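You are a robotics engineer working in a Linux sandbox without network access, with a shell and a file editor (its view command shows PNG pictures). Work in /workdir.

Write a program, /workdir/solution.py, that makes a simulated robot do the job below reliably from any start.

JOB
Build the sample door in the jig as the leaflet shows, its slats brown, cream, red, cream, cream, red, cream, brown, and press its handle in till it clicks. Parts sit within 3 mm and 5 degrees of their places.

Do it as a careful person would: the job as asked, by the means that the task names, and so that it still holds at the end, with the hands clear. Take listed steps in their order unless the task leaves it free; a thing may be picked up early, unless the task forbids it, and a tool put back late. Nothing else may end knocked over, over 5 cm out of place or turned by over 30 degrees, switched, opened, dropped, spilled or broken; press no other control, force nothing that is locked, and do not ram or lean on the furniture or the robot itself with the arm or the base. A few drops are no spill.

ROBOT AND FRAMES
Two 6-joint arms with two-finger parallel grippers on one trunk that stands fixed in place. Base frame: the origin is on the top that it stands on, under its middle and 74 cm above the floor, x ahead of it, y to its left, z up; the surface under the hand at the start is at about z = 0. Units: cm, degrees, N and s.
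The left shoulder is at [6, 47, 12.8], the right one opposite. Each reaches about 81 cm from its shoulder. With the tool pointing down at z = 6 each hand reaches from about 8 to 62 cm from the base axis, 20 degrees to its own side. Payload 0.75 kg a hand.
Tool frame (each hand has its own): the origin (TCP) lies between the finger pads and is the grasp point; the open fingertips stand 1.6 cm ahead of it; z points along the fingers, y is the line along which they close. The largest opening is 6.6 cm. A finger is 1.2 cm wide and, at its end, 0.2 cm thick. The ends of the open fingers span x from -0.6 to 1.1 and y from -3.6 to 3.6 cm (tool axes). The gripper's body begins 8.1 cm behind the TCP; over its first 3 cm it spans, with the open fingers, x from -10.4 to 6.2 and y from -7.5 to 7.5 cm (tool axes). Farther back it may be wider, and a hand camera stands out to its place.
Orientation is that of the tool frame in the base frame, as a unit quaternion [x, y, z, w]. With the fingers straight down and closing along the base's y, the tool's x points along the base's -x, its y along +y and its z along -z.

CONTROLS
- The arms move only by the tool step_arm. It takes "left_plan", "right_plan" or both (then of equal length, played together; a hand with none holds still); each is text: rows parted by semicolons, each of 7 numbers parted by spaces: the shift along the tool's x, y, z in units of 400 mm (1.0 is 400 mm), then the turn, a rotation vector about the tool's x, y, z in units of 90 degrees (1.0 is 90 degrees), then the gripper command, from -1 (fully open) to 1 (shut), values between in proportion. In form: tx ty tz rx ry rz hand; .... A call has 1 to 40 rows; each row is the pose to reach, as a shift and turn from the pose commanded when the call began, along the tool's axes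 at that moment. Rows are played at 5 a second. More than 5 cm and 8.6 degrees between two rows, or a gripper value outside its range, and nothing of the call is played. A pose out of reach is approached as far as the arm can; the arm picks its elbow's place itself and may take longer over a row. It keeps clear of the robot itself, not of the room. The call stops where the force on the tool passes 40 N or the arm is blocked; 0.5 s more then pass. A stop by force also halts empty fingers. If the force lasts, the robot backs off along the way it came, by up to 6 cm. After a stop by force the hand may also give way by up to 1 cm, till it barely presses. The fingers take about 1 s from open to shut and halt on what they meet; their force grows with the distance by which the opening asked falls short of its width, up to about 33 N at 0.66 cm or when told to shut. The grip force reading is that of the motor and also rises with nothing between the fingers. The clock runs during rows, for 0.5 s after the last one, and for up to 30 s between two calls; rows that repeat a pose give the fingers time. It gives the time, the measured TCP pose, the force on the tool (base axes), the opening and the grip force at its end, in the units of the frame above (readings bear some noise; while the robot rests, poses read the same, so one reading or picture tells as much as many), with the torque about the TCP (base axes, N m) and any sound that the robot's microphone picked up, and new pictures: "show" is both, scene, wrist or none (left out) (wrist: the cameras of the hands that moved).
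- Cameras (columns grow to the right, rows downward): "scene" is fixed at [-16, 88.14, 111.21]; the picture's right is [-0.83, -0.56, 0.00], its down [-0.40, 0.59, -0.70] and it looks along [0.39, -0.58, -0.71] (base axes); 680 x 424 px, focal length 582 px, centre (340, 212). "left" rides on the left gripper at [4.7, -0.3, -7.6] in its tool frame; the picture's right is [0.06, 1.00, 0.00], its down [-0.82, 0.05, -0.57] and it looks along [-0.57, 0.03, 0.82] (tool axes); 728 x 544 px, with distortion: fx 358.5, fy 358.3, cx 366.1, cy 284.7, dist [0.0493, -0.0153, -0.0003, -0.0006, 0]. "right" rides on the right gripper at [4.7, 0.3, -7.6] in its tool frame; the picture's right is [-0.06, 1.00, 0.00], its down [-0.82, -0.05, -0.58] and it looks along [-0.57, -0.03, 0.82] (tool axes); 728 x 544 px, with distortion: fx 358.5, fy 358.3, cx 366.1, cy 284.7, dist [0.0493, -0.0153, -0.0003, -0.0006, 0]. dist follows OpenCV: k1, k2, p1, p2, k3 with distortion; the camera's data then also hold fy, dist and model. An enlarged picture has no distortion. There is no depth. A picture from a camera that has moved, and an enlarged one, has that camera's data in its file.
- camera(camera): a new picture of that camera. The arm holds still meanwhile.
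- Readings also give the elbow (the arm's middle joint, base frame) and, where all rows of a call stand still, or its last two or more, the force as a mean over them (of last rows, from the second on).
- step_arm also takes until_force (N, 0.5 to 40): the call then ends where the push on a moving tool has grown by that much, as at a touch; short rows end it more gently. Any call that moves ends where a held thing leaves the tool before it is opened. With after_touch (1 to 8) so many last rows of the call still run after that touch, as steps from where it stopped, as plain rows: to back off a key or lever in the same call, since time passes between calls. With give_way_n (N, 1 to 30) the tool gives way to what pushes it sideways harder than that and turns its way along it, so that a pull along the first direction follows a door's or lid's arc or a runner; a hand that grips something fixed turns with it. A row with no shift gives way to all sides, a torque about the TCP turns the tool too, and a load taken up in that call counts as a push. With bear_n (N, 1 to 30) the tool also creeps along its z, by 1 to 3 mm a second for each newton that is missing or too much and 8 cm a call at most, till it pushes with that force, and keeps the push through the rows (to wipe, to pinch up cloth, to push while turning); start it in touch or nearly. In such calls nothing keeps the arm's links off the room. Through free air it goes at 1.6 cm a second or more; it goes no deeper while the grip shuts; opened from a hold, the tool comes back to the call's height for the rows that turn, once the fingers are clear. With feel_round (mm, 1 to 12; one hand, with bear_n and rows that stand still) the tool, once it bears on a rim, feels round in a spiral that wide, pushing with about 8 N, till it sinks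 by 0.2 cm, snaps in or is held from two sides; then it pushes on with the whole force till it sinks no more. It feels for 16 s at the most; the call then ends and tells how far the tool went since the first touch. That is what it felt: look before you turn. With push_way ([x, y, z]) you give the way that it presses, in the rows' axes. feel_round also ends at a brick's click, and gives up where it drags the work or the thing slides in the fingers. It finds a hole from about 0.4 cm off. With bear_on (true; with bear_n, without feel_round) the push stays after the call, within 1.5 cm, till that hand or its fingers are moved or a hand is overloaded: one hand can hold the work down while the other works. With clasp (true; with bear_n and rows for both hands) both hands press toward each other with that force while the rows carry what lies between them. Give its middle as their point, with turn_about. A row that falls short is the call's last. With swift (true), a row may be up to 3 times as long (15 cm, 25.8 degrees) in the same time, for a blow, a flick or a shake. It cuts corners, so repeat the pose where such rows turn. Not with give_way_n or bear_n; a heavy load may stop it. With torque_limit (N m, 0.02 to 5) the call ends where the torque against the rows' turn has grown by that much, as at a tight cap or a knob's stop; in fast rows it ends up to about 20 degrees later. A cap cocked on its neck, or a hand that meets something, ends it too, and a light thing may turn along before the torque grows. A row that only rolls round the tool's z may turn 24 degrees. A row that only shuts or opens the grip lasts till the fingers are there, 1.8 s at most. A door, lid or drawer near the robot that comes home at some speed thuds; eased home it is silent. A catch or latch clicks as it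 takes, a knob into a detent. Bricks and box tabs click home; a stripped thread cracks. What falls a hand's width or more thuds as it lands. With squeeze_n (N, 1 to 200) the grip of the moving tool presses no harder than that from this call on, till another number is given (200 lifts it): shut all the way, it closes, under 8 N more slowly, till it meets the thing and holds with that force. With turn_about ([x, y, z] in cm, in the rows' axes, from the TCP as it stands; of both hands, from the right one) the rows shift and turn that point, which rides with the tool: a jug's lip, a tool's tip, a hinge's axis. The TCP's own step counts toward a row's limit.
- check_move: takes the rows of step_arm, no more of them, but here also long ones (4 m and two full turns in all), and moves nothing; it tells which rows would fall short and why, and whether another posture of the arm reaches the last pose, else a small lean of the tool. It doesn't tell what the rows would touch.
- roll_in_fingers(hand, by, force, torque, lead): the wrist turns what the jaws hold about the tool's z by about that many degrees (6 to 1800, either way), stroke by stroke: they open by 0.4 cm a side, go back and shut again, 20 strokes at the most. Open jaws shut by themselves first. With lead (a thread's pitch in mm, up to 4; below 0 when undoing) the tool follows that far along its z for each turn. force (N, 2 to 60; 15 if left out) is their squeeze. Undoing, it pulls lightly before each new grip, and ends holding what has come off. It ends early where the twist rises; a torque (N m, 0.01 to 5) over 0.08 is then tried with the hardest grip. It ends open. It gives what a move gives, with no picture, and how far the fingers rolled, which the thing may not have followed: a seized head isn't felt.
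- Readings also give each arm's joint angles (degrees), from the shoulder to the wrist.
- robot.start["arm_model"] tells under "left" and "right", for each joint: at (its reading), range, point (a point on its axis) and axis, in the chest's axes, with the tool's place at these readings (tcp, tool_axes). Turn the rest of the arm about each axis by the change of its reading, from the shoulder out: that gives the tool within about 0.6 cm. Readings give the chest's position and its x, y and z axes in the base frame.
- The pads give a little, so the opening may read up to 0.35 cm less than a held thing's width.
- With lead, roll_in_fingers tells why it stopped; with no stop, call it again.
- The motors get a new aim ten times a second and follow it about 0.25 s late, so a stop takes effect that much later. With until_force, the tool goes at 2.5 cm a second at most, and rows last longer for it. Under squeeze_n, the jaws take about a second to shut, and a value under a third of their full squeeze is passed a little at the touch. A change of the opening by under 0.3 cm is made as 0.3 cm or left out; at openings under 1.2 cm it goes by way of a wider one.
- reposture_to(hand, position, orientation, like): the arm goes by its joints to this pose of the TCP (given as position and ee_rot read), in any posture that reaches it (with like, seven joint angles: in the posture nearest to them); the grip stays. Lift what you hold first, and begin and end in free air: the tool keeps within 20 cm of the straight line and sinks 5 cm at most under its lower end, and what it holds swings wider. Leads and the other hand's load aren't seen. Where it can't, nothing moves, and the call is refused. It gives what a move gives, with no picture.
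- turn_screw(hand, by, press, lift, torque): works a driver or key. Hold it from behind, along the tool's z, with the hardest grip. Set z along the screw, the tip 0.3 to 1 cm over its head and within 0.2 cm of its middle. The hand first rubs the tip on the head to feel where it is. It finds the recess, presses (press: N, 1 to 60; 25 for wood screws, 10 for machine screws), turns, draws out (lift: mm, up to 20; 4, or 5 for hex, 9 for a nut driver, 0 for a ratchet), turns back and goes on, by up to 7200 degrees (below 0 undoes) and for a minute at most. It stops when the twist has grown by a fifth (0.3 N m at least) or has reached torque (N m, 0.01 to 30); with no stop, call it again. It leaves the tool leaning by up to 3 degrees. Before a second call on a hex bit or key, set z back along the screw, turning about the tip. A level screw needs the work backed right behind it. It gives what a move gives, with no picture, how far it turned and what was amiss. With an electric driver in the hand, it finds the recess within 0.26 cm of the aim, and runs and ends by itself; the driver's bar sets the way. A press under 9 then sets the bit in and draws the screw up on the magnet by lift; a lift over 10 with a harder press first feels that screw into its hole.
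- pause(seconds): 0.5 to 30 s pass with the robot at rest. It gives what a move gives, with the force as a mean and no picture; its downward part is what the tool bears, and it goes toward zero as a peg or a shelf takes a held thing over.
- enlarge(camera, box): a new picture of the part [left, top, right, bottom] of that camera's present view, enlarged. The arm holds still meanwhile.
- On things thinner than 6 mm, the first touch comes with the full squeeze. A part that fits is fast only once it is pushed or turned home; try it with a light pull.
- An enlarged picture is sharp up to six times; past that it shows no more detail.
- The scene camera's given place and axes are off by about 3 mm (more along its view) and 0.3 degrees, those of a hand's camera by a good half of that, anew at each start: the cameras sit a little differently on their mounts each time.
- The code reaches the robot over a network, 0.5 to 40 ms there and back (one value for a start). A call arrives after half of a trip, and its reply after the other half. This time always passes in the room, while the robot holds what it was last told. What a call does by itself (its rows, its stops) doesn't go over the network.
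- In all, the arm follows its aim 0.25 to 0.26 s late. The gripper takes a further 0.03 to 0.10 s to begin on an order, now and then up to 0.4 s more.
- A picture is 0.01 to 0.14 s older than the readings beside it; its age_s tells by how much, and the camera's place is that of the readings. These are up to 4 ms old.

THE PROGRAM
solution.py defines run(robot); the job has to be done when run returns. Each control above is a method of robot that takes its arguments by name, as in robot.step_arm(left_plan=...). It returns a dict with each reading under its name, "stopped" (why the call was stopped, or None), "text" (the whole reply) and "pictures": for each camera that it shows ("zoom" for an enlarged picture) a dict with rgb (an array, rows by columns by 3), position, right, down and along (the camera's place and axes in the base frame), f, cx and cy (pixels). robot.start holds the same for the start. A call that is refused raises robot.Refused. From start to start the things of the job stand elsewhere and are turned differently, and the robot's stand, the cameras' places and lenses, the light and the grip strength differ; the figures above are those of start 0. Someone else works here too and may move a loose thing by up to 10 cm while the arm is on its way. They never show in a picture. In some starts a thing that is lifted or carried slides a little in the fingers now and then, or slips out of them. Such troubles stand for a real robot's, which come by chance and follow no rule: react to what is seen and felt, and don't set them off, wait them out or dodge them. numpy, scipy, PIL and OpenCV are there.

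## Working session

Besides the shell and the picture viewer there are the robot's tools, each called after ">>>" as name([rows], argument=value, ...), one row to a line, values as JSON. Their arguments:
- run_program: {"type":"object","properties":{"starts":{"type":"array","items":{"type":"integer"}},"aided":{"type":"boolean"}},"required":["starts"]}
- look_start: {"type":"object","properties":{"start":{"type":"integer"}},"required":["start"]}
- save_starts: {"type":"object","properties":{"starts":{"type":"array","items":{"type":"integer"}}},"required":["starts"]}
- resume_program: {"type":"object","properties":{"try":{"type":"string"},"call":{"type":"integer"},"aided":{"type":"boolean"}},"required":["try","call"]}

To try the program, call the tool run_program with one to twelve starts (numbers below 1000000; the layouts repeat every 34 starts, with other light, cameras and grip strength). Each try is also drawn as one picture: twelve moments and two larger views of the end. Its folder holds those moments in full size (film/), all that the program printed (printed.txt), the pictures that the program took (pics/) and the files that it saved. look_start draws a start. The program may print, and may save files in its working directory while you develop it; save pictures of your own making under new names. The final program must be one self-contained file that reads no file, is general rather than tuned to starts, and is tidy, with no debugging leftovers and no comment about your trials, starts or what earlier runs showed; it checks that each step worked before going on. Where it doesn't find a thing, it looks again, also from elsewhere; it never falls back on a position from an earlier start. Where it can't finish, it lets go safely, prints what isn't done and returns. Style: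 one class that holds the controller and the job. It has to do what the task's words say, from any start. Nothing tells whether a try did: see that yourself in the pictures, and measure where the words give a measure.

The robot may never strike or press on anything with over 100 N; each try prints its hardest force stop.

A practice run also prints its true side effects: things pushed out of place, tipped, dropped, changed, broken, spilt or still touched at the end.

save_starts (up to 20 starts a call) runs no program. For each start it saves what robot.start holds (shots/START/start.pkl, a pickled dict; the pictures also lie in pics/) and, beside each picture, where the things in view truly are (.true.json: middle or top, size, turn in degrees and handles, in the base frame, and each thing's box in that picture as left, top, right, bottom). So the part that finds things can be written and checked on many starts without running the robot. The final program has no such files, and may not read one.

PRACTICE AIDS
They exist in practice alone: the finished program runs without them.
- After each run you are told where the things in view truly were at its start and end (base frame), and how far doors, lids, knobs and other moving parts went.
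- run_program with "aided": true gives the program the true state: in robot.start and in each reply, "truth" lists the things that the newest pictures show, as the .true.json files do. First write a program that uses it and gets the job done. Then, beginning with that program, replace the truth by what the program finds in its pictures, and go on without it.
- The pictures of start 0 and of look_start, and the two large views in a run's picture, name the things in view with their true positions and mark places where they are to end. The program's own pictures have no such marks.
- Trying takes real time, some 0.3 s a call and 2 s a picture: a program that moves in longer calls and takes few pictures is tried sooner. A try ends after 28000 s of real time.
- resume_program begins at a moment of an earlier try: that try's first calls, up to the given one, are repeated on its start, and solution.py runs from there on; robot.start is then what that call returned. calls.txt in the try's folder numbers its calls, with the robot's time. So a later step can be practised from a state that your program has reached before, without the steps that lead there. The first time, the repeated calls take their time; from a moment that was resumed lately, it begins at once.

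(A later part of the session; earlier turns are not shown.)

```bash
cd /workdir; cat src/c_control.py
```

```text
# ---------------------------------------------------------------- the controller and the job

# What may be amiss in an arm, as standard deviations: its foot, its camera's mount, and for each joint an offset,
# a give under load and a wave. The first three numbers place both arms against the jig.
ARM_DOUBT = np.r_[0.25, 0.25, 0.2, 0.2, 0.2, 0.2, 0.17, 0.17, 0.2, 0.2, 0.2, 0.2,
                  1.5, 1.5, 1.5, 3, 3, 3, 0, 0.1, 0.1, 0.7, 0.7, 0.7, [0.25] * 12]
DOUBT = np.r_[2, 2, 4, ARM_DOUBT, ARM_DOUBT]
CAMERA_DOUBT = np.array([0.12, 0.12, 0.12, 0.15, 0.15, 0.15])
JOINT_WEIGHT = np.array([1.3, 1.2, 1.0, 0.5, 0.6, 0.35])
FRICTION, SAG = np.array([0.13, 0.6, 0.42, 0.17, 0.17, 0.15]), 0.14
BENCH = np.stack(np.meshgrid(np.arange(-6, 70, 3.0), np.arange(-60, 58, 3.0), 0, indexing="ij"), -1)[:, :, 0]
PARKED = {hand: np.array([0.0, -25, 105, 0, 100, 0]) for hand in HANDS}


class Setback(Exception):
    """A step didn't work out; the job goes on from what is then seen."""


class Stuck(Exception):
    """The job can't go on."""


class DoorBuilder:
    def __init__(self, robot):
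        self.robot, self.reading = robot, robot.start
        self.random = np.random.default_rng(1)
        self.errors, self.doubt = np.zeros(len(DOUBT)), np.diag(DOUBT ** 2)
        self.arms = {}
        for hand in HANDS:
            tool, lens = self.read_pose(hand), view_of(robot.start["pictures"][hand])
            self.arms[hand] = Record(aim=tool, adrift=True, goal=self.read_joints(hand), way=np.zeros(6),
                                     trim=np.zeros(6), opening=OPEN, held=None,
                                     mount=inverse(tool) @ lens.pose, lens=lens)
        self.jig, self.loose, self.built, self.confirmed, self.clicked = None, [], [], 0, False
        self.fixtures, self.unseen, self.disturbed, self.surveyed = {}, np.ones(BENCH.shape[:2]), False, False

    # ------------------------------------------------------------ where the arms truly are

    def read_pose(self, hand):
        return frame(self.reading[hand + "_position"], Rotation.from_quat(self.reading[hand + "_ee_rot"]).as_matrix().T)

    def read_joints(self, hand):
        return joints_for(shoulder_of(hand), self.read_pose(hand))

    def width(self, hand):
        return self.reading[hand + "_grip_width"]

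    def arm_errors(self, hand, errors=None):
        errors = self.errors if errors is None else errors
        first = 3 + len(ARM_DOUBT) * HANDS.index(hand)
        return errors[..., first:first + len(ARM_DOUBT)].reshape(errors.shape[:-1] + (-1, 6)).swapaxes(0, -2)

    def shoulder(self, hand, errors=None):
        x, y, angle = (self.errors if errors is None else errors)[..., :3].T
        common = shift(36 + x, y, 0) @ turn("z", angle) @ shift(-36, 0, 0)
        return common @ shoulder_of(hand) @ pose_of(self.arm_errors(hand, errors)[0])

    def bend(self, hand, read, errors=None):
        """By how much the joints truly differ from their readings."""
        offset, give, sine, cosine = self.arm_errors(hand, errors)[2:]
        return offset + give * gravity_load(read) + sine * np.sin(np.radians(read)) + cosine * np.cos(np.radians(read))

    def mount(self, hand, errors=None):
        return self.arms[hand].mount @ pose_of(self.arm_errors(hand, errors)[1])

    def camera_pose(self, hand, read, errors=None):
        joints = read + self.bend(hand, read, errors)
        return link_poses(self.shoulder(hand, errors), joints)[2] @ self.mount(hand, errors)

    def joints(self, hand):
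        read = self.read_joints(hand)
        return read + self.bend(hand, read)

    def tool(self, hand):
        return link_poses(self.shoulder(hand), self.joints(hand))[2]

    def solve(self, hand, tools):
        return joints_for(self.shoulder(hand), tools)

    def take_picture(self, hand, points=None):
        """A picture from a hand; with points, enlarged to just hold them."""
        if points is None:
            picture = self.robot.camera(camera=hand)["pictures"][hand]
        else:
            lens = self.arms[hand].lens
            pixels = project(lens, points, self.tool(hand) @ self.mount(hand)).clip(0, lens.size)
            half = lens.size * np.clip((np.ptp(pixels, axis=0) / lens.size).max() / 2, 0.12, 0.5)
            middle = ((pixels.min(0) + pixels.max(0)) / 2).clip(half, lens.size - half)
            window = np.rint(np.r_[middle - half, middle + half]).astype(int).tolist()
            picture = self.robot.enlarge(camera=hand, box=window)["pictures"]["zoom"]
        view = view_of(picture)
        view.hand, view.read = hand, joints_for(shoulder_of(hand), view.pose @ inverse(self.arms[hand].mount))
        view.pose = self.camera_pose(hand, view.read)
        view.screens = self.screens(hand, view.pose)
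        return view

    def screens(self, hand, camera):
        """The robot's own boxes, a little larger, as seen from a camera."""
        pad = np.array([[-1] * 3, [1] * 3])
        own, opening = self.arm_boxes(hand), self.width(hand) + (0.42 if self.arms[hand].held else 0)
        return ([(inverse(self.mount(hand)), finger_boxes(opening) + 0.06 * pad)]
                + [(inverse(camera) @ T, boxes + 0.2 * pad)
                   for T, boxes in own[:2] + self.arm_boxes(OTHER[hand]) + [(np.eye(4), FURNITURE)]])

    def camera_freedom(self, view, riders=()):
        """Puts a view where the arm's model has it, and gives the freedom that the model leaves it."""
        view.pose = self.camera_pose(view.hand, view.read)
        nudged = self.camera_pose(view.hand, view.read, self.errors + 0.01 * np.eye(len(DOUBT)))
        slope = step_of(inverse(view.pose) @ nudged).T / 0.01
        spread = slope @ self.doubt @ slope.T
        spread += np.diag(CAMERA_DOUBT ** 2 + 0.003 * np.diag(spread))
        free = freedom([view, *riders], view.pose, np.linalg.cholesky(spread))
        free.slope = slope
        return free

    def learn(self, free):
        """Improves the arm's model by what a fit has found out about its camera."""
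        spread = free.root @ free.root.T
        gain = self.doubt @ free.slope.T @ inverse(spread)
        self.errors = self.errors + gain @ free.step
        self.doubt = self.doubt - gain @ (spread - free.left) @ gain.T

    # ------------------------------------------------------------ keeping clear

    def arm_boxes(self, hand, joints=None, opening=None):
        upper, fore, tool = link_poses(self.shoulder(hand), self.joints(hand) if joints is None else joints)
        fingers = finger_boxes(self.width(hand) if opening is None else opening)
        return [(upper, UPPER_ARM_BOXES), (fore, FOREARM_BOXES), (tool, HAND_BOXES), (tool, fingers)]

    def things(self):
        return [self.jig, *self.fixtures.values(), *self.built, *self.loose]

    def room(self, without=()):
        """Everything that stands in the arms' way, as pairs of a pose and boxes."""
        pairs = [(np.eye(4), TABLE), (np.eye(4), FURNITURE)]
        leaflet = self.fixtures.get("leaflet")
        if leaflet:
            wall = box((leaflet.pose[0, 3] + 19, 150), 150, (0, 150))
            pairs += [(leaflet.pose, box(22, (0, 15), (0, 30))), (np.eye(4), wall)]
        else:
            pairs += [(np.eye(4), UNSEEN_BACK)]
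        pairs += [(self.jig.pose, JIG_HULL)] if self.jig else [(np.eye(4), box(70, 40, (0, 8)))]
        things = self.loose + self.built + [thing for thing in self.fixtures.values() if thing is not leaflet]
        return pairs + [(thing.pose, thing.shape.bounds) for thing in things if not among(thing, without)]

    def other_arm(self, hand):
        other = OTHER[hand]
        held = self.arms[other].held
        return self.arm_boxes(other) + ([(self.tool(other) @ held.grasp, held.shape.bounds)] if held else [])

    def gap_meter(self, hand, pairs, opening=None, held=None):
        """A function that gives, for rows of joint angles, how far the arm and its load stay from the boxes."""
        packed, shoulder = solids(pairs), self.shoulder(hand)
        tool = [ARM_SPHERES[2], finger_spheres(self.width(hand) if opening is None else opening)]
        if held is not None:
            load = spheres_in(held.shape.bounds[None])
            tool.append(np.c_[carry(held.grasp, load[:, :3]), load[:, 3]])
        spheres = ARM_SPHERES[:2] + [np.vstack(tool)]
        radii = np.concatenate([s[:, 3] for s in spheres])

        def gaps(joints):
            links = link_poses(shoulder, np.reshape(joints, (-1, 6)))
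            return gap_to(packed, np.concatenate([carry(T, s[:, :3]) for T, s in zip(links, spheres)], 1), radii)
        return gaps

    def gap_to_other(self, hand, joints=None):
        """How near an arm and its load come to the other arm, now or in these rows of joint angles."""
        gaps = self.gap_meter(hand, self.other_arm(hand), held=self.arms[hand].held)
        return gaps(self.joints(hand) if joints is None else joints).min()

    def find_path(self, hand, goal, tries=150):
        """Corners of a way in joint angles that keeps clear of everything, or None."""
        start = self.joints(hand)
        gaps = self.gap_meter(hand, self.room() + self.other_arm(hand), held=self.arms[hand].held)
        ends = np.array([start, goal])
        end_gaps = gaps(ends)

        def cost(a, b):
            return length((a - b) * JOINT_WEIGHT)

        def clear(a, b):
            rows = np.linspace(a, b, 2 + int(cost(a, b) / 2.5))
            need = np.minimum(3.0, (end_gaps - 0.15 + 0.12 * cost(rows[:, None], ends)).min(1))
            return all((gaps(rows[k::4]) >= need[k::4]).all() for k in range(min(4, len(rows))))

        if clear(start, goal):
            return [start, goal]
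        trees, found = [[[start]], [[goal]]], []
        for attempt in range(tries):
            side = attempt % 2
            branch = trees[side][int(len(trees[side]) * self.random.random() ** 3)]
            node = branch[-1] + (ends[1 - side] - branch[-1]) * self.random.uniform(0, 0.6)
            node = np.clip(node + self.random.normal(0, 1, 6) * self.random.uniform(4, 20) / JOINT_WEIGHT
                           - (0, 8, 0, 0, 0, 0), *JOINT_RANGE)
            if gaps(node)[0] < 3 or not clear(branch[-1], node):
                continue
            trees[side].append(branch + [node])
            for twig in sorted(trees[1 - side], key=lambda twig: cost(twig[-1], node) + 15 * len(twig))[:2]:
                if clear(node, twig[-1]):
                    found.append((branch + [node] + twig[::-1])[::1 - 2 * side])
                    break
            if len(found) >= 4:
                break
        if not found:
            return None
        way = min(found, key=lambda way: sum(cost(a, b) + 8 for a, b in itertools.pairwise(way)))
        for k in list(range(len(way) - 2, 0, -1)):
            if clear(way[k - 1], way[k + 1]):
                del way[k]
        for k, share in itertools.product(range(1, len(way) - 1), (0.5, 0.3)):
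            node = way[k] + share * ((way[k - 1] + way[k + 1]) / 2 - way[k])
            if clear(way[k - 1], node) and clear(node, way[k + 1]):
                way[k] = node
        return way

    # ------------------------------------------------------------ moving

    def send(self, hand, aims):
        """Plays these aims as rows, with more rows where they lie far apart. True if nothing cut it short."""
        arm, rows = self.arms[hand], []
        for before, after in itertools.pairwise([arm.aim, *aims]):
            far, angle = apart(before, after)
            count = 1 + int(max(far / 4.8, angle / 8.2))
            rows += list(between(before, after, np.arange(1, count + 1) / count))
        while rows:
            steps = step_of(inverse(arm.aim) @ np.array(rows[:40]))
            count = np.argmax(np.r_[length(steps[:, 3:]), 180] > 150)
            numbers = np.c_[steps[:count] / ([40] * 3 + [90] * 3), np.full(count, 1 - 2 * arm.opening / OPEN)]
            plan = ";".join(" ".join(f"{number:.6f}" for number in row) for row in numbers)
            self.reading = self.robot.step_arm(**{hand + "_plan": plan})
            arm.aim, rows = rows[count - 1], rows[count:]
            self.clicked |= any(sound in str(self.reading.get("heard")) for sound in ("snap", "click"))
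            if self.reading["stopped"] or "out of reach" in self.reading["text"]:
                arm.aim, arm.goal, arm.adrift = self.read_pose(hand), self.read_joints(hand), True
                return False
        return True

    def anchor(self, hand):
        """Gives the arm an aim that is known exactly, which it isn't at the start or after a stop."""
        arm, aim = self.arms[hand], shift(0, 0, 0.5) @ self.read_pose(hand)
        try:
            self.reading = self.robot.reposture_to(hand=hand, position=aim[:3, 3].tolist(),
                                                   orientation=Rotation.from_matrix(aim[:3, :3]).as_quat().tolist(),
                                                   like=list(self.reading[hand + "_joint angles"]))
        except self.robot.Refused:
            return
        arm.aim, arm.goal, arm.adrift = aim, self.read_joints(hand), bool(self.reading["stopped"])

    def play(self, hand, joints):
        """Takes the arm through rows of true joint angles, with its aim ahead by what friction and weight take."""
        arm = self.arms[hand]
        read = joints - self.bend(hand, joints - self.bend(hand, joints))
        aims = read + arm.trim - SAG * gravity_load(read)
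        for row, aim in zip(read, aims):
            arm.way, arm.goal = np.clip(arm.way + (row - arm.goal) / 0.06, -1, 1), row
            aim += FRICTION * arm.way
        return self.send(hand, link_poses(shoulder_of(hand), aims)[2])

    def glide(self, hand, tools, pace=1.5):
        """Moves the tool on straight lines through these poses, by about pace cm a row."""
        rows, here = [], link_poses(self.shoulder(hand), self.arms[hand].goal + self.bend(hand, self.arms[hand].goal))[2]
        for before, after in itertools.pairwise([here, *tools]):
            far, angle = apart(before, after)
            count = int(np.ceil(max(far, angle / 4, 0.01) / pace))
            rows += list(between(before, after, np.arange(1, count + 1) / count))
        joints = self.solve(hand, np.array(rows))
        if slack(joints).min() < -2.5:
            raise Setback(f"the {hand} arm can't follow this line")
        if not self.arms[OTHER[hand]].held and self.gap_to_other(hand, joints) < min(1.2, self.gap_to_other(hand) - 0.1):
            self.step_aside(OTHER[hand])
        return self.play(hand, joints)

    def step_aside(self, hand):
        way = self.find_path(hand, PARKED[hand], 400)
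        if way is None:
            raise Setback(f"the {hand} arm can't get out of the way")
        self.follow(hand, way)

    def settle(self, hand, tool, within=0.12, tries=5):
        """Nudges the joints till the tool is at this pose; the wrist moves in jerks, so the big joints make up for it."""
        arm = self.arms[hand]
        for _ in range(tries):
            now, wanted = self.tool(hand), tool.copy()
            far, angle = apart(now, tool)
            if far < within and angle < 0.55:
                return True
            if angle < 0.45:
                wanted[:3, :3] = now[:3, :3]
            error = np.clip(self.solve(hand, wanted) - self.joints(hand), -1.5, 1.5)
            error[3:] *= abs(error[3:]) > 0.17
            way = np.where(abs(error) > 0.04, np.sign(error), arm.way)
            aim = joints_for(shoulder_of(hand), arm.aim) + error + 0.85 * FRICTION * (way - arm.way)
            arm.way, arm.goal = way, self.read_joints(hand) + error
            arm.trim = np.clip(aim - arm.goal + SAG * gravity_load(arm.goal) - FRICTION * way, -1.5, 1.5)
            if not self.play(hand, (arm.goal + self.bend(hand, arm.goal))[None]):
                return False
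        return apart(self.tool(hand), tool)[0] < 2.5 * within

    def grip(self, hand, opening):
        arm = self.arms[hand]
        arm.opening = min(opening, OPEN)
        self.send(hand, [arm.aim])
        for _ in range(3):
            before = self.width(hand)
            if abs(before - arm.opening) < 0.2:
                break
            self.send(hand, [arm.aim])
            if abs(self.width(hand) - before) < 0.03:
                break

    def follow(self, hand, way):
        """Goes along the corners of a way, easing into and out of each."""
        if self.arms[hand].adrift:
            self.anchor(hand)
        rows = []
        for a, b in itertools.pairwise(way):
            fine = np.linspace(a, b, 30)
            far, angle = apart(*(link_poses(np.eye(4), part)[2] for part in (fine[:-1], fine[1:])))
            effort = np.max([far / 4.2, angle / 7.6, np.full(29, abs(b - a).max() / 29 / 9)], 0) + 1e-6
            effort = np.r_[0, np.cumsum(effort)]
            strides = np.minimum(np.arange(1, np.ceil(effort[-1]) + 3), 2.5)
            strides = np.minimum(strides, strides[::-1])
            shares = np.interp(np.cumsum(strides) / strides.sum(), effort / effort[-1], np.linspace(0, 1, 30))
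            rows += list(a + np.outer(shares, b - a))
        self.arms[hand].trim = np.zeros(6)
        if not self.play(hand, np.array(rows)):
            raise Setback(f"the {hand} arm was stopped on its way")

    def go(self, hand, goal, then=()):
        """Moves an arm to these joint angles; the other makes way for that, and for the rows that then follow."""
        other = OTHER[hand]
        crowded = self.gap_to_other(hand, np.vstack([goal, *then])) < (0.3 if self.arms[other].held else 2)
        way = None if crowded else self.find_path(hand, goal)
        if way is None and not self.arms[other].held:
            with suppress(Setback):
                self.step_aside(other)
        if way is None and self.gap_to_other(hand, goal) > 0.3:
            way = self.find_path(hand, goal, 500)
        if way is None:
            raise Setback(f"no free way for the {hand} arm")
        self.follow(hand, way)

    # ------------------------------------------------------------ looking

    def viewpoint(self, hand, points, toward, distance, leeway=15.0, avoid=(), glass=(), without=()):
        """Joint angles at which a hand's camera sees the points, from about this direction and distance, or None.

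        The boxes in avoid are kept clear of and looked past; those in glass and the things in without are only kept clear of.
        """
        count, middle = 1500, points.mean(0)
        back = unit(unit(np.array(toward, float)) + self.random.normal(0, np.radians(leeway), (count, 3)))
        far = distance * self.random.uniform(0.85, 1.3, count)
        right = unit(np.cross(back, self.random.normal(size=(count, 3))))
        cameras = shift(*(middle + back * far[:, None]).T)
        cameras[:, :3, :3] = np.stack([right, np.cross(right, back), -back], -1)
        cameras = cameras @ turn("x", -self.random.uniform(5, 28, count))
        mount = self.mount(hand)
        joints = self.solve(hand, cameras @ inverse(mount))
        cost = (np.degrees(np.arccos(np.clip(back @ unit(np.array(toward, float)), -1, 1))) / leeway
                + 3 * abs(far / distance - 1) + length((joints - self.joints(hand)) * JOINT_WEIGHT) / 60)
        lens = self.arms[hand].lens
        pixels = project(lens, points, cameras)
        fingers = solids([(inverse(mount), finger_boxes(self.width(hand)))])
        chosen = np.nonzero(slack(joints) > 3)[0]
        local = carry(inverse(cameras[chosen]), points)
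        seen = in_picture(lens, pixels[chosen], 15) & ~hidden(fingers, local.reshape(-1, 3), np.zeros(3)).reshape(local.shape[:2])
        cost[chosen] += 8 * (1 - seen.mean(1))
        gaps = self.gap_meter(hand, self.room() + [*avoid, *glass], held=self.arms[hand].held)
        blockers, best = solids(self.room(without)[1:] + list(avoid)), (np.inf, None)
        for k in chosen[np.argsort(cost[chosen])][:120]:
            if cost[k] < best[0] and gaps(joints[k])[0] > 2.5:
                best = min(best, (cost[k] + 8 * hidden(blockers, points, cameras[k, :3, 3]).mean(), k))
        if best[1] is None and leeway < 45:
            return self.viewpoint(hand, points, toward, 1.05 * distance, leeway + 12, avoid, glass, without)
        return None if best[1] is None else joints[best[1]]

    def sight_jig(self, view):
        """Fits the jig in a view and learns from it where that arm truly is."""
        free = self.camera_freedom(view)
        fit_edges([view], [self.jig], self.things()[1:], [free])
        good = self.jig.shown > 50 and self.jig.found > 0.75
        if good:
            self.learn(free)
        return good
```

```bash
cd /workdir; cat src/d_survey.py src/e_grasp.py
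```

```text
    # ------------------------------------------------------------ finding things

    def look_from(self, hand, points, toward, distance, leeway=15.0, zoom=False, without=()):
        """Takes a hand's camera to where it sees the points and gives its view, or None where it can't get there."""
        joints = self.viewpoint(hand, points, toward, distance, leeway, without=without)
        if joints is None:
            return None
        if not self.arms[hand].held:
            self.arms[hand].opening = OPEN
        try:
            self.go(hand, joints)
        except Setback:
            return None
        return self.take_picture(hand, points if zoom else None)

    def find_jig(self):
        """Looks over the middle of the bench till the jig shows, then from many sides to learn how the arms truly stand."""
        for attempt in range(16):
            hand = HANDS[attempt % 2]
            middle = np.array([34, 4 * SIDE[hand], 0]) + self.random.normal(0, attempt, 3) * (0.7, 1.5, 0)
            view = self.look_from(hand, middle + corners(box(9, 20, 0)), (-0.45, 0.3 * SIDE[hand], 1), 40)
            if view is None:
                continue
            prepare_search(view, [])
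            for jig in sorted(search(view, "jig", np.eye(4), self.random), key=lambda jig: -jig.rank)[:3]:
                self.jig = jig
                if jig.score > 0.4 and jig.share > 0.6 and self.sight_jig(view):
                    break
                self.jig = None
            if self.jig:
                break
        else:
            raise Setback("the jig isn't to be seen")
        self.jig.pose = self.jig.pose @ turn("z", 180 * (self.jig.pose[1, 0] < 0))
        points = carry(self.jig.pose, corners(box(12, 2, POCKET_TOP))[1::2])
        sides = [(-0.3, 0.5, 1), (-1, 0.5, 1), (0.2, 1, 1), (-0.5, 1, 0.5), (-1, 0.2, 0.5)]
        for hand in (hand, OTHER[hand]):
            good = 0
            for side in 3 * sides:
                view = self.look_from(hand, points, np.multiply(side, (1, SIDE[hand], 1)), 25, without=[self.jig])
                good += bool(view and self.sight_jig(view))
                if good == len(sides):
                    break
            if good < 3:
                raise Setback(f"the {hand} camera can't make out the jig")
        self.jig.pose = shoulder_of(hand) @ pose_of(self.arm_errors(hand)[0]) @ inverse(self.shoulder(hand)) @ self.jig.pose
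        self.errors[:3] = 0

    def find_leaflet(self):
        """Finds the leaflet, which stands within the arms' reach, and with it the wall behind."""
        for attempt in range(8):
            hand = HANDS[attempt % 4 == 3]
            middle = np.array([self.jig.pose[0, 3] + 18, 28 * SIDE[hand] + self.random.normal(0, 3 * attempt), 6])
            view = self.look_from(hand, middle + corners(box(4, 24, 6)), (-1, 0.1 * SIDE[hand], 0.9), 48)
            if view is None:
                continue
            prepare_search(view, [self.jig])
            for leaflet in sorted(search(view, "leaflet", RESTS["leaflet"][0], self.random), key=lambda s: -s.rank)[:4]:
                standing = freedom([leaflet], shift(*leaflet.pose[:3, 3]), [0.5, 1, 0, 0, 1, 2])
                fit_edges([view], [leaflet], [], [self.camera_freedom(view), standing])
                if leaflet.score > 0.35 and leaflet.share > 0.45 and leaflet.found > 0.5 and leaflet.pose[0, 1] > 0:
                    self.fixtures["leaflet"] = leaflet
                    return

    def missing(self):
        """The kinds and stuffs of the parts that are neither built in, nor held, nor known on the bench."""
        held = [arm.held for arm in self.arms.values() if arm.held]
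        return Counter(STEPS) - Counter((part.kind, part.stuff) for part in self.built + self.loose + held)

    def notice(self, view):
        """Brings what is known of the bench up to date with a view; once parts have been disturbed, they may lie on any side."""
        prepare_search(view, [thing for thing in self.things() if not among(thing, self.loose)])
        kinds = {kind for kind, _ in STEPS[len(self.built):]} | ({"stand"} - set(self.fixtures))
        sightings, kept = [sighting for kind in sorted(kinds) for rest in RESTS[kind][:1 + self.disturbed]
                           for sighting in search(view, kind, rest, self.random)], []
        for sighting in sorted(sightings, key=lambda sighting: -sighting.rank):
            if sighting.score > 0.5 and sighting.share > 0.45 and covered(view, sighting, kept) < 0.3:
                kept.append(sighting)
        for part in self.loose:
            place = shift(*part.pose[:2, 3], 0) @ turn("z", np.degrees(np.arctan2(*part.pose[1::-1, 0])))
            again = polish(view, part.kind, inverse(place) @ part.pose, place[None], self.random)[0]
            if again.share > 0.75 and covered(view, part, [other for other in self.loose if other is not part]) < 0.2:
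                part.rank = min(part.rank, again.rank + 0.2)
        self.loose = [part for part in self.loose if part.rank > 0.75]
        for sighting in kept:
            rivals = [part for part in self.loose if max(covered(view, sighting, [part]), covered(view, part, [sighting])) > 0.4]
            if sighting.kind == "stand":
                if sighting.rank > 1:
                    self.fixtures["stand"] = sighting
            elif sighting.rank > max([0.75] + [part.rank for part in rivals]):
                self.loose = [part for part in self.loose if not among(part, rivals)] + [sighting]
        near = length(BENCH - view.pose[:3, 3]) < 55
        self.unseen *= 1 - 0.85 * cv2.blur((look_up(view, BENCH)[1] & near).astype(float), (3, 3)) ** 2

    def search_bench(self, done, looks):
        """Looks where the bench has been seen least, till done() holds; tells whether it does."""
        for _ in range(looks):
            if done():
                break
            open_bench = gap_to(solids(self.room(self.loose)[1:]), BENCH[:, :, None] + (0, 0, 1), np.zeros(1)) > 0.5
            wanted = cv2.GaussianBlur(self.unseen * open_bench, (0, 0), 2.5) * open_bench
            spot = BENCH[np.unravel_index(wanted.argmax(), wanted.shape)]
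            hand = HANDS[int(spot[1] + self.random.normal(0, 4) < 0)]
            hand = OTHER[hand] if self.arms[hand].held else hand
            patch = length(BENCH - spot) < 13
            toward = unit(np.array([20, 25 * SIDE[hand], 70]) - spot)
            view = self.look_from(hand, BENCH[patch & open_bench][::2], toward, 35, without=self.loose)
            self.unseen[patch] *= 0.6
            if view:
                self.sight_jig(view)
                view.pose = self.camera_pose(hand, view.read)
                self.notice(view)
        return done()

    def inspect(self, part):
        """Looks at a part from its side, which also shows whether a groove lies there."""
        spot, points = part.pose[:3, 3], carry(part.pose, corners(part.shape.bounds))
        part.inspected, hand = True, HANDS[int(spot[1] < 0)]
        side = unit(np.cross(part.pose[:3, 0], [0, 0, 1]))
        side *= np.sign(side @ (shoulder_of(hand)[:3, 3] - spot))
        for hand, sign in itertools.product((hand, OTHER[hand]), (1, -1)):
            view = self.look_from(hand, points, sign * side + (0, 0, 1.1), 28, 10, without=[part])
            if view is None:
                continue
            known, part.rank = list(self.loose), 0.76
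            self.notice(view)
            fresh = [other for other in self.loose if not among(other, known) and length(other.pose[:3, 3] - spot) < 9]
            slant = abs(unit(view.pose[:3, 3] - spot) @ side)
            for other in fresh:
                other.inspected = other.share > 0.7 and (other.kind != "stile" or slant > 0.35)
            if not among(part, self.loose):
                break
        if not any(length(other.pose[:3, 3] - spot) < 9 and other.kind == part.kind for other in self.loose):
            self.forget(part, spot, 9)

    def survey(self):
        self.find_jig()
        self.find_leaflet()
        self.search_bench(lambda: not self.missing() and "stand" in self.fixtures, 24)
        self.surveyed = True

    # ------------------------------------------------------------ choosing grasps

    def seat_route(self, part, place):
        """Poses that the part passes on its way down to where it is let go, from where it hovers."""
        rise = {"stile": 7.5, "handle": 3.0}.get(part.kind, DOOR_TOP + 2 + part.shape.half[2] - place[2, 3])
        rest = 0 if part.kind in ("stile", "handle") else 1.2
        return shift(0, 0, np.linspace(rise, rest, 2 + int((rise - rest) / 0.7))) @ place

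    def retreat(self, part, tools):
        """Two poses by which the hand leaves a seated part; from a bar it goes square to the door, which keeps it level."""
        if part.kind in ("stile", "handle"):
            return [tools @ shift(0, 0, -3), tools @ shift(0, 0, -8)]
        normal = self.jig.pose[:3, 1]
        free = shift(*np.multiply.outer(normal, -3.5 * np.sign(tools[..., :3, 2] @ normal))) @ tools
        return [free, shift(0, 0, 1.8) @ free @ shift(0, 0, -4.5)]

    def seatings(self, hand, part, place, grasps):
        """For the grasps with which this hand can seat the part: cost, grasp and the place as the part is then turned."""
        poses, margins, found = np.array([grasp.pose for grasp in grasps]), np.array([grasp.margin for grasp in grasps]), []
        for flip in part.shape.flips:
            route = self.seat_route(part, place @ flip)
            tools = route[:, None] @ poses
            joints = self.solve(hand, tools)
            room = slack(joints).min(0)
            local = (inverse(self.jig.pose) @ tools[0])[:, :3]
            fits = ((room > 3 + 3 * margins) & (abs(np.diff(joints, axis=0)).max((0, 2)) < 7 - margins)
                    & (local[:, 2, 2] < 0.35 - 0.1 * margins))
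            if part.kind not in ("stile", "handle"):
                fits &= abs(local[:, 2, 1]) > 0.9
            for k in np.nonzero(fits)[0]:
                grasp = grasps[k]
                off = abs((route[-1] @ grasp.pose)[2, 3] - 11) / 2.5 if part.kind == "stile" else abs(grasp.spot) / 1.5
                found.append(Record(cost=off + abs(grasp.lean) / 40 + 20 / room[k], hand=hand, grasp=grasp,
                                    place=place @ flip, route=route, joints=joints[:, k]))
        return sorted(found, key=lambda seating: seating.cost)

    def rows_clear(self, part, seating):
        """Checks a seating against the room; the lowest bars are let go where the hand would come too near the bench."""
        hand, grasp, margin = seating.hand, seating.grasp, 0.3 * seating.grasp.margin
        meter = self.gap_meter(hand, self.room([part]), grasp.width)
        clear = meter(seating.joints) > 0.1 + margin / 2
        if clear[0]:
            leaving = self.solve(hand, np.array(self.retreat(part, seating.route @ grasp.pose)))
            clear &= self.gap_meter(hand, self.room([part] + self.built), grasp.width)(seating.joints) > 0.6 + margin
        count = np.argmin(np.r_[clear, False])
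        while count and (meter(leaving[:, count - 1]).min() < 0.35 + margin or slack(leaving[:, count - 1]).min() < 5 * margin - 1):
            count -= 1
        if count == 0:
            return False
        height = seating.route[count - 1, 2, 3]
        fall = height - seating.route[-1, 2, 3]
        seating.route, seating.joints, seating.cost = seating.route[:count], seating.joints[:count], seating.cost + fall / 1.5
        balanced = abs(grasp.spot) < (0.7 if part.kind == "rail" else 1.6)
        return fall < 0.1 or (part.kind not in ("stile", "handle") and height < 13 and balanced)

    def good_seatings(self, hand, part, place, grasps, count=12):
        options = (seating for seating in self.seatings(hand, part, place, grasps) if self.rows_clear(part, seating))
        return sorted(itertools.islice(options, count), key=lambda seating: seating.cost) if grasps else []

    def pickings(self, hand, part, twists=TWISTS[0], pairs=None):
        """The grasps with which this hand can take the part from the bench, best first.

        With a twist, the hand leans across the part or stands askew to it, and the part turns to suit the closing fingers.
        """
        options = [(grasp, *twist) for grasp in grasps_for(part.kind) for twist in twists
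                   if (part.pose @ turn("x", 90 * grasp.side))[2, 2] > 0.8]
        if not options:
            return []
        (grasps, rolls, skews), pairs = map(np.array, zip(*options)), pairs or self.room([part])[1:]
        axes = grasps[0].middle @ turn("x", 90 * grasps[0].side) @ shift([grasp.spot for grasp in grasps], 0, 0)
        twisted = axes @ turn("z", skews) @ turn("x", rolls) @ inverse(axes)
        rises = shift(0, 0, 0.5 * (grasps[0].width + 1.1) * abs(np.sin(np.radians(rolls))))
        tools = rises @ part.pose @ twisted @ np.array([grasp.pose for grasp in grasps])
        back = np.array([0, 1.5, 4, 9])[:, None]
        joints = self.solve(hand, np.concatenate([tools @ shift(0, 0, -back), [shift(0, 0, 7) @ tools]]))
        room, found, body = slack(joints).min(0), [], spheres_in(part.shape.bounds[None])
        meter, packed = cache(lambda opening: self.gap_meter(hand, pairs, opening)), solids(pairs)
        high = (carry(tools, HAND_CORNERS)[..., 2].min(1) > 1.2) & (carry(tools, corners(finger_boxes(0)[0]))[..., 2].min(1) > -0.15)
        for k in np.nonzero(high & (room > 3) & (abs(np.diff(joints[:4], axis=0)).max((0, 2)) < 30))[0]:
            grasp = grasps[k]
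            if skews[k] and gap_to(packed, carry(between(part.pose, part.pose @ twisted[k], (0.5, 1)), body[:, :3]), body[:, 3]).min() < 0:
                continue
            openings = [OPEN] if skews[k] else grasp.width + np.array([1.1] if rolls[k] else [1.1, grasp.spare])
            gap, opening = max(((min(meter(opening)(joints[:, k]).min(), 0.8), opening) for opening in openings),
                               key=lambda option: option[0] + 0.2 * option[1])
            if gap > 0.1:
                cost = (abs(grasp.lean) / 25 + (abs(rolls[k]) + abs(skews[k])) / 8 + 15 / room[k] + 0.5 / gap
                        + length((joints[3, k] - PARKED[hand]) * JOINT_WEIGHT) / 150)
                found.append(Record(cost=cost, hand=hand, grasp=grasp, opening=opening, joints=joints[:, k],
                                    twisted=twisted[k], rise=rises[k]))
        return sorted(found, key=lambda picking: picking.cost)

    def hands_fit(self, first, second):
        """Whether two grasps leave room for each other as the second closes in and the first draws back."""
        spheres = np.vstack([ARM_SPHERES[2], finger_spheres(second.width + second.spare)])
        packed = solids([(first.pose, np.concatenate([HAND_BOXES, finger_boxes(first.width + 0.6 * first.spare)]))])
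        poses = np.concatenate([second.pose @ shift(0, 0, -np.array([0, 2, 4.])),
                                first.pose @ shift(0, 0, np.array([2, 4.])) @ inverse(first.pose) @ second.pose])
        return gap_to(packed, carry(poses, spheres[:, :3]), spheres[:, 3]).min()

    def meeting(self, giver, part, first, second, onward):
        """Where in the air the part can pass between two grasps: the joints of both arms, the taker's drawn back."""
        taker, count = OTHER[giver], 6000
        poses = shift(*self.random.uniform((12, -28, 10), (42, 28, 32), (count, 3)).T)
        poses[:, :3, :3] = Rotation.random(count, random_state=self.random).as_matrix()
        back = shift(0, 0, -np.array([0, 3.5, 7]))[:, None]
        give, take = self.solve(giver, poses @ first.pose @ back), self.solve(taker, poses @ second.pose @ back)
        room = np.minimum(slack(give).min(0), slack(take).min(0))
        smooth = np.maximum(abs(give[0] - give[2]), abs(take[0] - take[2])).max(1) < 35
        cost = (length((give[0] - self.joints(giver)) * JOINT_WEIGHT) + length((take[0] - onward) * JOINT_WEIGHT)
                + 300 / np.maximum(room, 1) + 2 * poses[:, 2, 3])
        held = Record(grasp=inverse(first.pose), shape=part.shape)
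        giver_gaps = self.gap_meter(giver, self.room([part]), first.width + 0.6 * first.spare, held)
        taker_gaps = self.gap_meter(taker, self.room([part]), second.width + second.spare)
        chosen = np.nonzero((room > 6) & smooth)[0]
        for k in chosen[np.argsort(cost[chosen])][:150]:
            if giver_gaps(give[:, k]).min() > 3 and taker_gaps(take[:, k]).min() > 3:
                links = self.arm_boxes(giver, give[0, k])[:2]
                if self.gap_meter(taker, links)(take[:, k]).min() > 3:
                    return Record(give=give[0, k], take=take[2, k], pose=poses[k])
        return None

    def plan_handover(self, giver, part, first, place):
        """The other hand's grasp and the meeting for the best of its seatings that can be reached, or None."""
        taker = OTHER[giver]
        seatings = (seating for seating in self.seatings(taker, part, place, grasps_for(part.kind))
                    if self.hands_fit(first, seating.grasp) > 0.6 + 0.3 * first.margin and self.rows_clear(part, seating))
        for seating in sorted(itertools.islice(seatings, 10), key=lambda seating: seating.cost):
            meeting = self.meeting(giver, part, first, seating.grasp, seating.joints[0])
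            if meeting:
                return seating.grasp, meeting
        return None

    def plan_pick(self, part, place, twists):
        """The best grasp for taking the part: one that can seat it, or one from which the other hand can take it."""
        options = []
        for hand in HANDS:
            pickings = self.pickings(hand, part, twists)
            if not pickings:
                continue
            for seating in self.good_seatings(hand, part, place, [picking.grasp for picking in pickings], 8):
                picking = next(picking for picking in pickings if picking.grasp is seating.grasp)
                options.append((picking.cost + seating.cost, picking, True))
            onward = self.good_seatings(OTHER[hand], part, place, grasps_for(part.kind), 40)
            for picking in pickings[:60]:
                seating = next((s for s in onward if self.hands_fit(picking.grasp, s.grasp) > 0.9), None)
                if seating:
                    options.append((picking.cost + seating.cost + 3 + abs(picking.grasp.spot) / 4, picking, False))
        for _, picking, direct in sorted(options, key=lambda option: option[0])[:12]:
            if direct or self.plan_handover(picking.hand, part, picking.grasp, place):
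                return picking
        return None

    def any_picking(self, part, pairs=None, choices=TWISTS):
        """The best grasp for only moving a part, or None."""
        for twists in choices:
            pickings = [picking for hand in HANDS for picking in self.pickings(hand, part, twists, pairs)]
            if pickings:
                return min(pickings, key=lambda picking: picking.cost + abs(picking.grasp.spot) / 3)
        return None
```

```bash
cd /workdir; cat src/f_take.py
```

```text
    # ------------------------------------------------------------ taking a part

    def holder(self):
        return next((hand for hand in HANDS if self.arms[hand].held), None)

    def holds(self, hand, grasp):
        return -0.45 < self.width(hand) - grasp.width < 0.45

    def forget(self, part, spot, spread):
        """Gives a part up as lost, to be looked for around this spot first."""
        self.loose = [other for other in self.loose if other is not part]
        self.unseen = 0.04 + np.exp(-0.5 * (length(BENCH[..., :2] - spot[:2]) / spread) ** 2)
        self.disturbed, self.surveyed = True, False

    def sight_loose(self, hand, part, leeway):
        """Looks at a part on the bench and puts it where this arm finds it. False if it isn't there."""
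        view = self.take_picture(hand, carry(part.pose, corners(part.shape.bounds + [[-2], [2]])))
        others, fits = [other for other in self.things() if other is not part], []
        for tilt in (0.2, 4.0):
            free, seen = self.camera_freedom(view), Record(shape=part.shape, pose=part.pose)
            lying = freedom([seen], shift(*part.pose[:3, 3]), [leeway, leeway, 0.1 * tilt, tilt, tilt, 6 * leeway])
            fit_edges([view], [seen], others, [free, lying])
            pose = self.camera_pose(hand, view.read) @ inverse(view.pose) @ seen.pose
            fits.append((seen.found * (seen.shown >= 12) - 0.03 * tilt, tilt, pose))
            if fits[-1][0] > 0.85:
                break
        found, _, pose = max(fits)
        if found > 0.55:
            part.pose = pose
        return found > 0.55

    def pick(self, part, picking):
        hand, grasp, arm = picking.hand, picking.grasp, self.arms[picking.hand]
        arm.opening = OPEN
        self.go(hand, picking.joints[3], picking.joints)
        for back, leeway in ((2.5, 0.6), (0, 0.15)):
            if not self.sight_loose(hand, part, leeway):
                self.forget(part, part.pose[:3, 3], 9)
                raise Setback(f"the {part.kind} isn't where it was")
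            tool, arm.opening = picking.rise @ part.pose @ picking.twisted @ grasp.pose, picking.opening
            if self.gap_meter(hand, self.room([part])[1:], picking.opening)(self.solve(hand, tool)) < -0.1:
                raise Setback(f"the fingers have no room at the {part.kind}")
            aim = tool @ shift(0, 0, -back)
            if not self.glide(hand, [aim @ shift(0, 0, -2), aim], 1.5 if back else 0.7):
                raise Setback(f"the {hand} hand was stopped at the {part.kind}")
            if not self.settle(hand, aim, 0.13, 4) and not back:
                part.inspected, part.rank = False, 0.8
                raise Setback(f"the {hand} hand doesn't get to the {part.kind}")
        self.grip(hand, 0)
        if not self.holds(hand, grasp):
            self.grip(hand, picking.opening)
            self.forget(part, part.pose[:3, 3], 9)
            raise Setback(f"the {hand} hand has missed the {part.kind}")
        self.loose = [other for other in self.loose if other is not part]
        self.note_hold(hand, part, grasp, part.pose @ picking.twisted)
        self.glide(hand, [shift(0, 0, 1.5) @ tool, shift(0, 0, 7) @ tool], 1.2)
        self.check_hold(hand)

    def note_hold(self, hand, part, hold, pose):
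        """Notes that a hand has shut on a part that was at this pose; the pads bring it square and into their middle.

        part.in_hand is how it lies in the hand; part.grasp also takes in what the arm's model is off by just now.
        """
        off = step_of(inverse(self.tool(hand)) @ pose @ hold.pose)
        part.grasp = part.in_hand = pose_of(off * (1, 0, 1, 0, 1, 0)) @ inverse(hold.pose)
        part.hold, self.arms[hand].held = hold, part

    def check_hold(self, hand):
        part = self.arms[hand].held
        if self.width(hand) < part.hold.width - 0.45:
            raise Setback(f"the {part.kind} has slipped out of the {hand} hand")

    def take(self, kind, stuff, place):
        """Picks up a part of this kind and stuff or, where the fingers can't get at one, a part that is in their way."""
        def matches():
            return sorted((part for part in self.loose if (part.kind, part.stuff) == (kind, stuff)), key=lambda p: -p.rank)

        if not self.search_bench(matches, 16):
            raise Setback(f"no {stuff} {kind} is to be seen")
        for twists, part in itertools.product(TWISTS[:3], matches()):
            if not part.inspected and (kind == "stile" or part.rank < 1.1):
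                return self.inspect(part)
            picking = self.plan_pick(part, place, twists)
            if picking:
                return self.pick(part, picking)
        for part in matches():
            near = sorted(self.loose, key=lambda other: length(other.pose[:3, 3] - part.pose[:3, 3]))
            for other in near[:5]:
                picking = self.any_picking(part, self.room([part, other])[1:]) and self.any_picking(other)
                if picking:
                    return self.pick(other, picking)
        for part in matches():
            part.inspected, part.rank = False, 0.8
        raise Setback(f"there is no grasp for the {stuff} {kind}")

    def make_room(self):
        """Picks up a part that the door would later put out of reach; False if there is none."""
        pairs = self.room(self.loose)[1:] + [(self.jig.pose, DOOR_HULL)]
        for part in self.loose:
            if part.kind != "stile" and not self.any_picking(part, pairs, TWISTS[:1]):
                if not part.inspected and part.rank < 1.1:
                    self.inspect(part)
                    return True
                picking = self.any_picking(part)
                if picking:
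                    self.pick(part, picking)
                    return True
        return False

    def sight_held(self, hand, leeway, view=None, bodies=(), freedoms=()):
        """Fits the part in this hand in the hand's own view, and with other bodies in a view from the other hand.

        The part may have slid or pivoted between the pads. This gives its pose, or None if it isn't made out.
        """
        self.check_hold(hand)
        part, own = self.arms[hand].held, self.take_picture(hand)
        tool = self.camera_pose(hand, own.read) @ inverse(self.mount(hand))
        pads, views = shift(0.6, 0, 0.8), [own] if view is None else [own, view]
        others = [other for other in self.things() if not among(other, bodies)]
        starts, fits = [body.pose for body in bodies], []
        slips = [(2, 0), (-2, 0), (4, 0), (-4, 0)] + [(0, side * pivot) for pivot in (12, 24, 36, 48) for side in (1, -1)]
        for number, (slide, pivot) in enumerate([(0, 0), (0, 0)] + slips):
            seen = Record(shape=part.shape, pose=tool @ pads @ turn("y", pivot) @ inverse(pads) @ part.in_hand @ shift(slide, 0, 0))
            for body, pose in zip(bodies, starts):
                body.pose = pose
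            spread = np.r_[0.4, 0, 0.3, 0, 4, 0] * (1.8 if number else leeway) + (0, 0.05, 0, 1.2, 0, 0.6)
            cameras = [self.camera_freedom(own, [seen])] + [self.camera_freedom(other) for other in views[1:]]
            fit_edges(views, [seen, *bodies], others, [freedom([seen], tool @ pads, spread), *cameras, *freedoms])
            merit = (seen.found * seen.shown + 1) / (seen.shown + 2) - 0.04 * min(number, 2.5)
            fits.append(Record(merit=merit, pose=seen.pose, poses=[thing.pose for thing in (*views, *bodies)]))
            if max(fit.merit for fit in fits) > (0.8 if number else 0.85):
                break
        best = max(fits, key=lambda fit: fit.merit)
        made_out = best.merit > (0.72 if view is None else 0.64)
        for thing, pose in zip((*views, *bodies), best.poses) if made_out else zip(bodies, starts):
            thing.pose = pose
        if not made_out:
            return None
        part.in_hand = self.mount(hand) @ inverse(own.pose) @ best.pose
        part.grasp = part.in_hand if view is None else inverse(tool) @ best.pose
        return best.pose

    def hand_over(self, giver, grasp, meeting):
        taker, part = OTHER[giver], self.arms[giver].held
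        planned = part.in_hand
        self.go(giver, meeting.give)
        self.sight_held(giver, 1.0)
        far, angle = apart(planned, part.in_hand)
        if far > 1 or angle > 8:
            return
        self.arms[taker].opening = OPEN
        self.go(taker, meeting.take)
        for back, leeway in ((3.0, 1.0), (0, 0.4)):
            view = self.take_picture(taker)
            pose = self.sight_held(giver, leeway, view)
            if pose is None:
                raise Setback(f"the {part.kind} isn't made out in the {giver} hand")
            pose = self.camera_pose(taker, view.read) @ inverse(view.pose) @ pose
            if self.hands_fit(self.true_grasp(part), grasp) < 0.25:
                raise Setback(f"the {part.kind} has slid too far to be handed over like this")
            aim, self.arms[taker].opening = pose @ grasp.pose @ shift(0, 0, -back), grasp.width + grasp.spare
            if not self.glide(taker, [aim @ shift(0, 0, -1.5), aim], 1.2):
                raise Setback(f"the {taker} hand was stopped at the {part.kind}")
        if not self.settle(taker, aim, 0.18):
            raise Setback(f"the {taker} hand doesn't get to the {part.kind}")
        self.check_hold(giver)
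        self.grip(taker, 0)
        if not self.holds(taker, grasp):
            self.grip(taker, grasp.width + grasp.spare)
            raise Setback(f"the {taker} hand has missed the {part.kind}")
        opening, self.arms[giver].held = part.hold.width + 0.6 * part.hold.spare, None
        self.note_hold(taker, part, grasp, pose)
        self.grip(giver, opening)
        self.glide(giver, [self.tool(giver) @ shift(0, 0, -7)])
        self.arms[giver].opening = OPEN

    def true_grasp(self, part):
        """The grasp as the part now lies in the hand; its spot is where the fingertips reach farthest over the part."""
        pose, axes = inverse(part.in_hand), part.hold.middle @ turn("x", 90 * part.hold.side)
        tips = carry(inverse(axes) @ pose, [(0.1, 0, 1.6), (1.1, 0, 1.6)])
        spot = np.interp(tips[0, 2] - tips[1, 2], (-0.2, 0.2), tips[:, 0])
        return Record(**{**vars(part.hold), "pose": pose, "spot": spot, "margin": 0})

    def put_down(self, hand):
        """Lays the held part on a free spot of the bench, well within reach and away from the jig."""
        arm, count = self.arms[hand], 4000
        part = arm.held
        height = 0.67 if part.kind == "handle" and part.hold.side % 2 else part.shape.half[2 - part.hold.side % 2]
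        x, y, heading = self.random.uniform((14, -44, 0), (48, 44, 360), (count, 3)).T
        poses = shift(x, y, height + 0.1) @ turn("z", heading) @ turn("x", -90 * part.hold.side)
        joints = self.solve(hand, shift(0, 0, np.array([0, 7]))[:, None] @ poses @ inverse(part.in_hand))
        chosen = np.nonzero(slack(joints).min(0) > 6)[0][:800]
        if not len(chosen):
            raise Setback(f"the {part.kind} can't be laid down as it is held")
        gaps = self.gap_meter(hand, self.room()[1:], part.hold.width + 2, part)(joints[0, chosen])
        from_jig = gap_to(solids([(self.jig.pose, JIG_HULL)]), poses[chosen, None, :3, 3], np.zeros(1), 14)
        reach = length(poses[chosen, :2, 3] - shoulder_of(hand)[:2, 3])
        merit = 2 * np.minimum(gaps, 3) + from_jig / 4 - abs(reach - 36) / 10 + self.random.uniform(0, 1, len(chosen))
        if gaps[merit.argmax()] < 0.5:
            raise Setback(f"there is no free spot for the {part.kind}")
        best = chosen[merit.argmax()]
        self.go(hand, joints[1, best], joints[:, best])
        self.sight_held(hand, 1.0)
        tool = poses[best] @ inverse(part.in_hand)
        if not self.glide(hand, [tool], 0.8) or self.tool(hand)[2, 3] > tool[2, 3] + 0.6:
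            self.glide(hand, [shift(0, 0, 7) @ tool])
            raise Setback(f"something lies where the {part.kind} was to be laid down")
        self.grip(hand, part.hold.width + 0.7 * part.hold.spare)
        part.pose, part.rank, part.inspected, arm.held = shift(0, 0, -0.1) @ poses[best], 1.2, True, None
        self.loose.append(part)
        self.glide(hand, [self.tool(hand) @ shift(0, 0, -7)])
```

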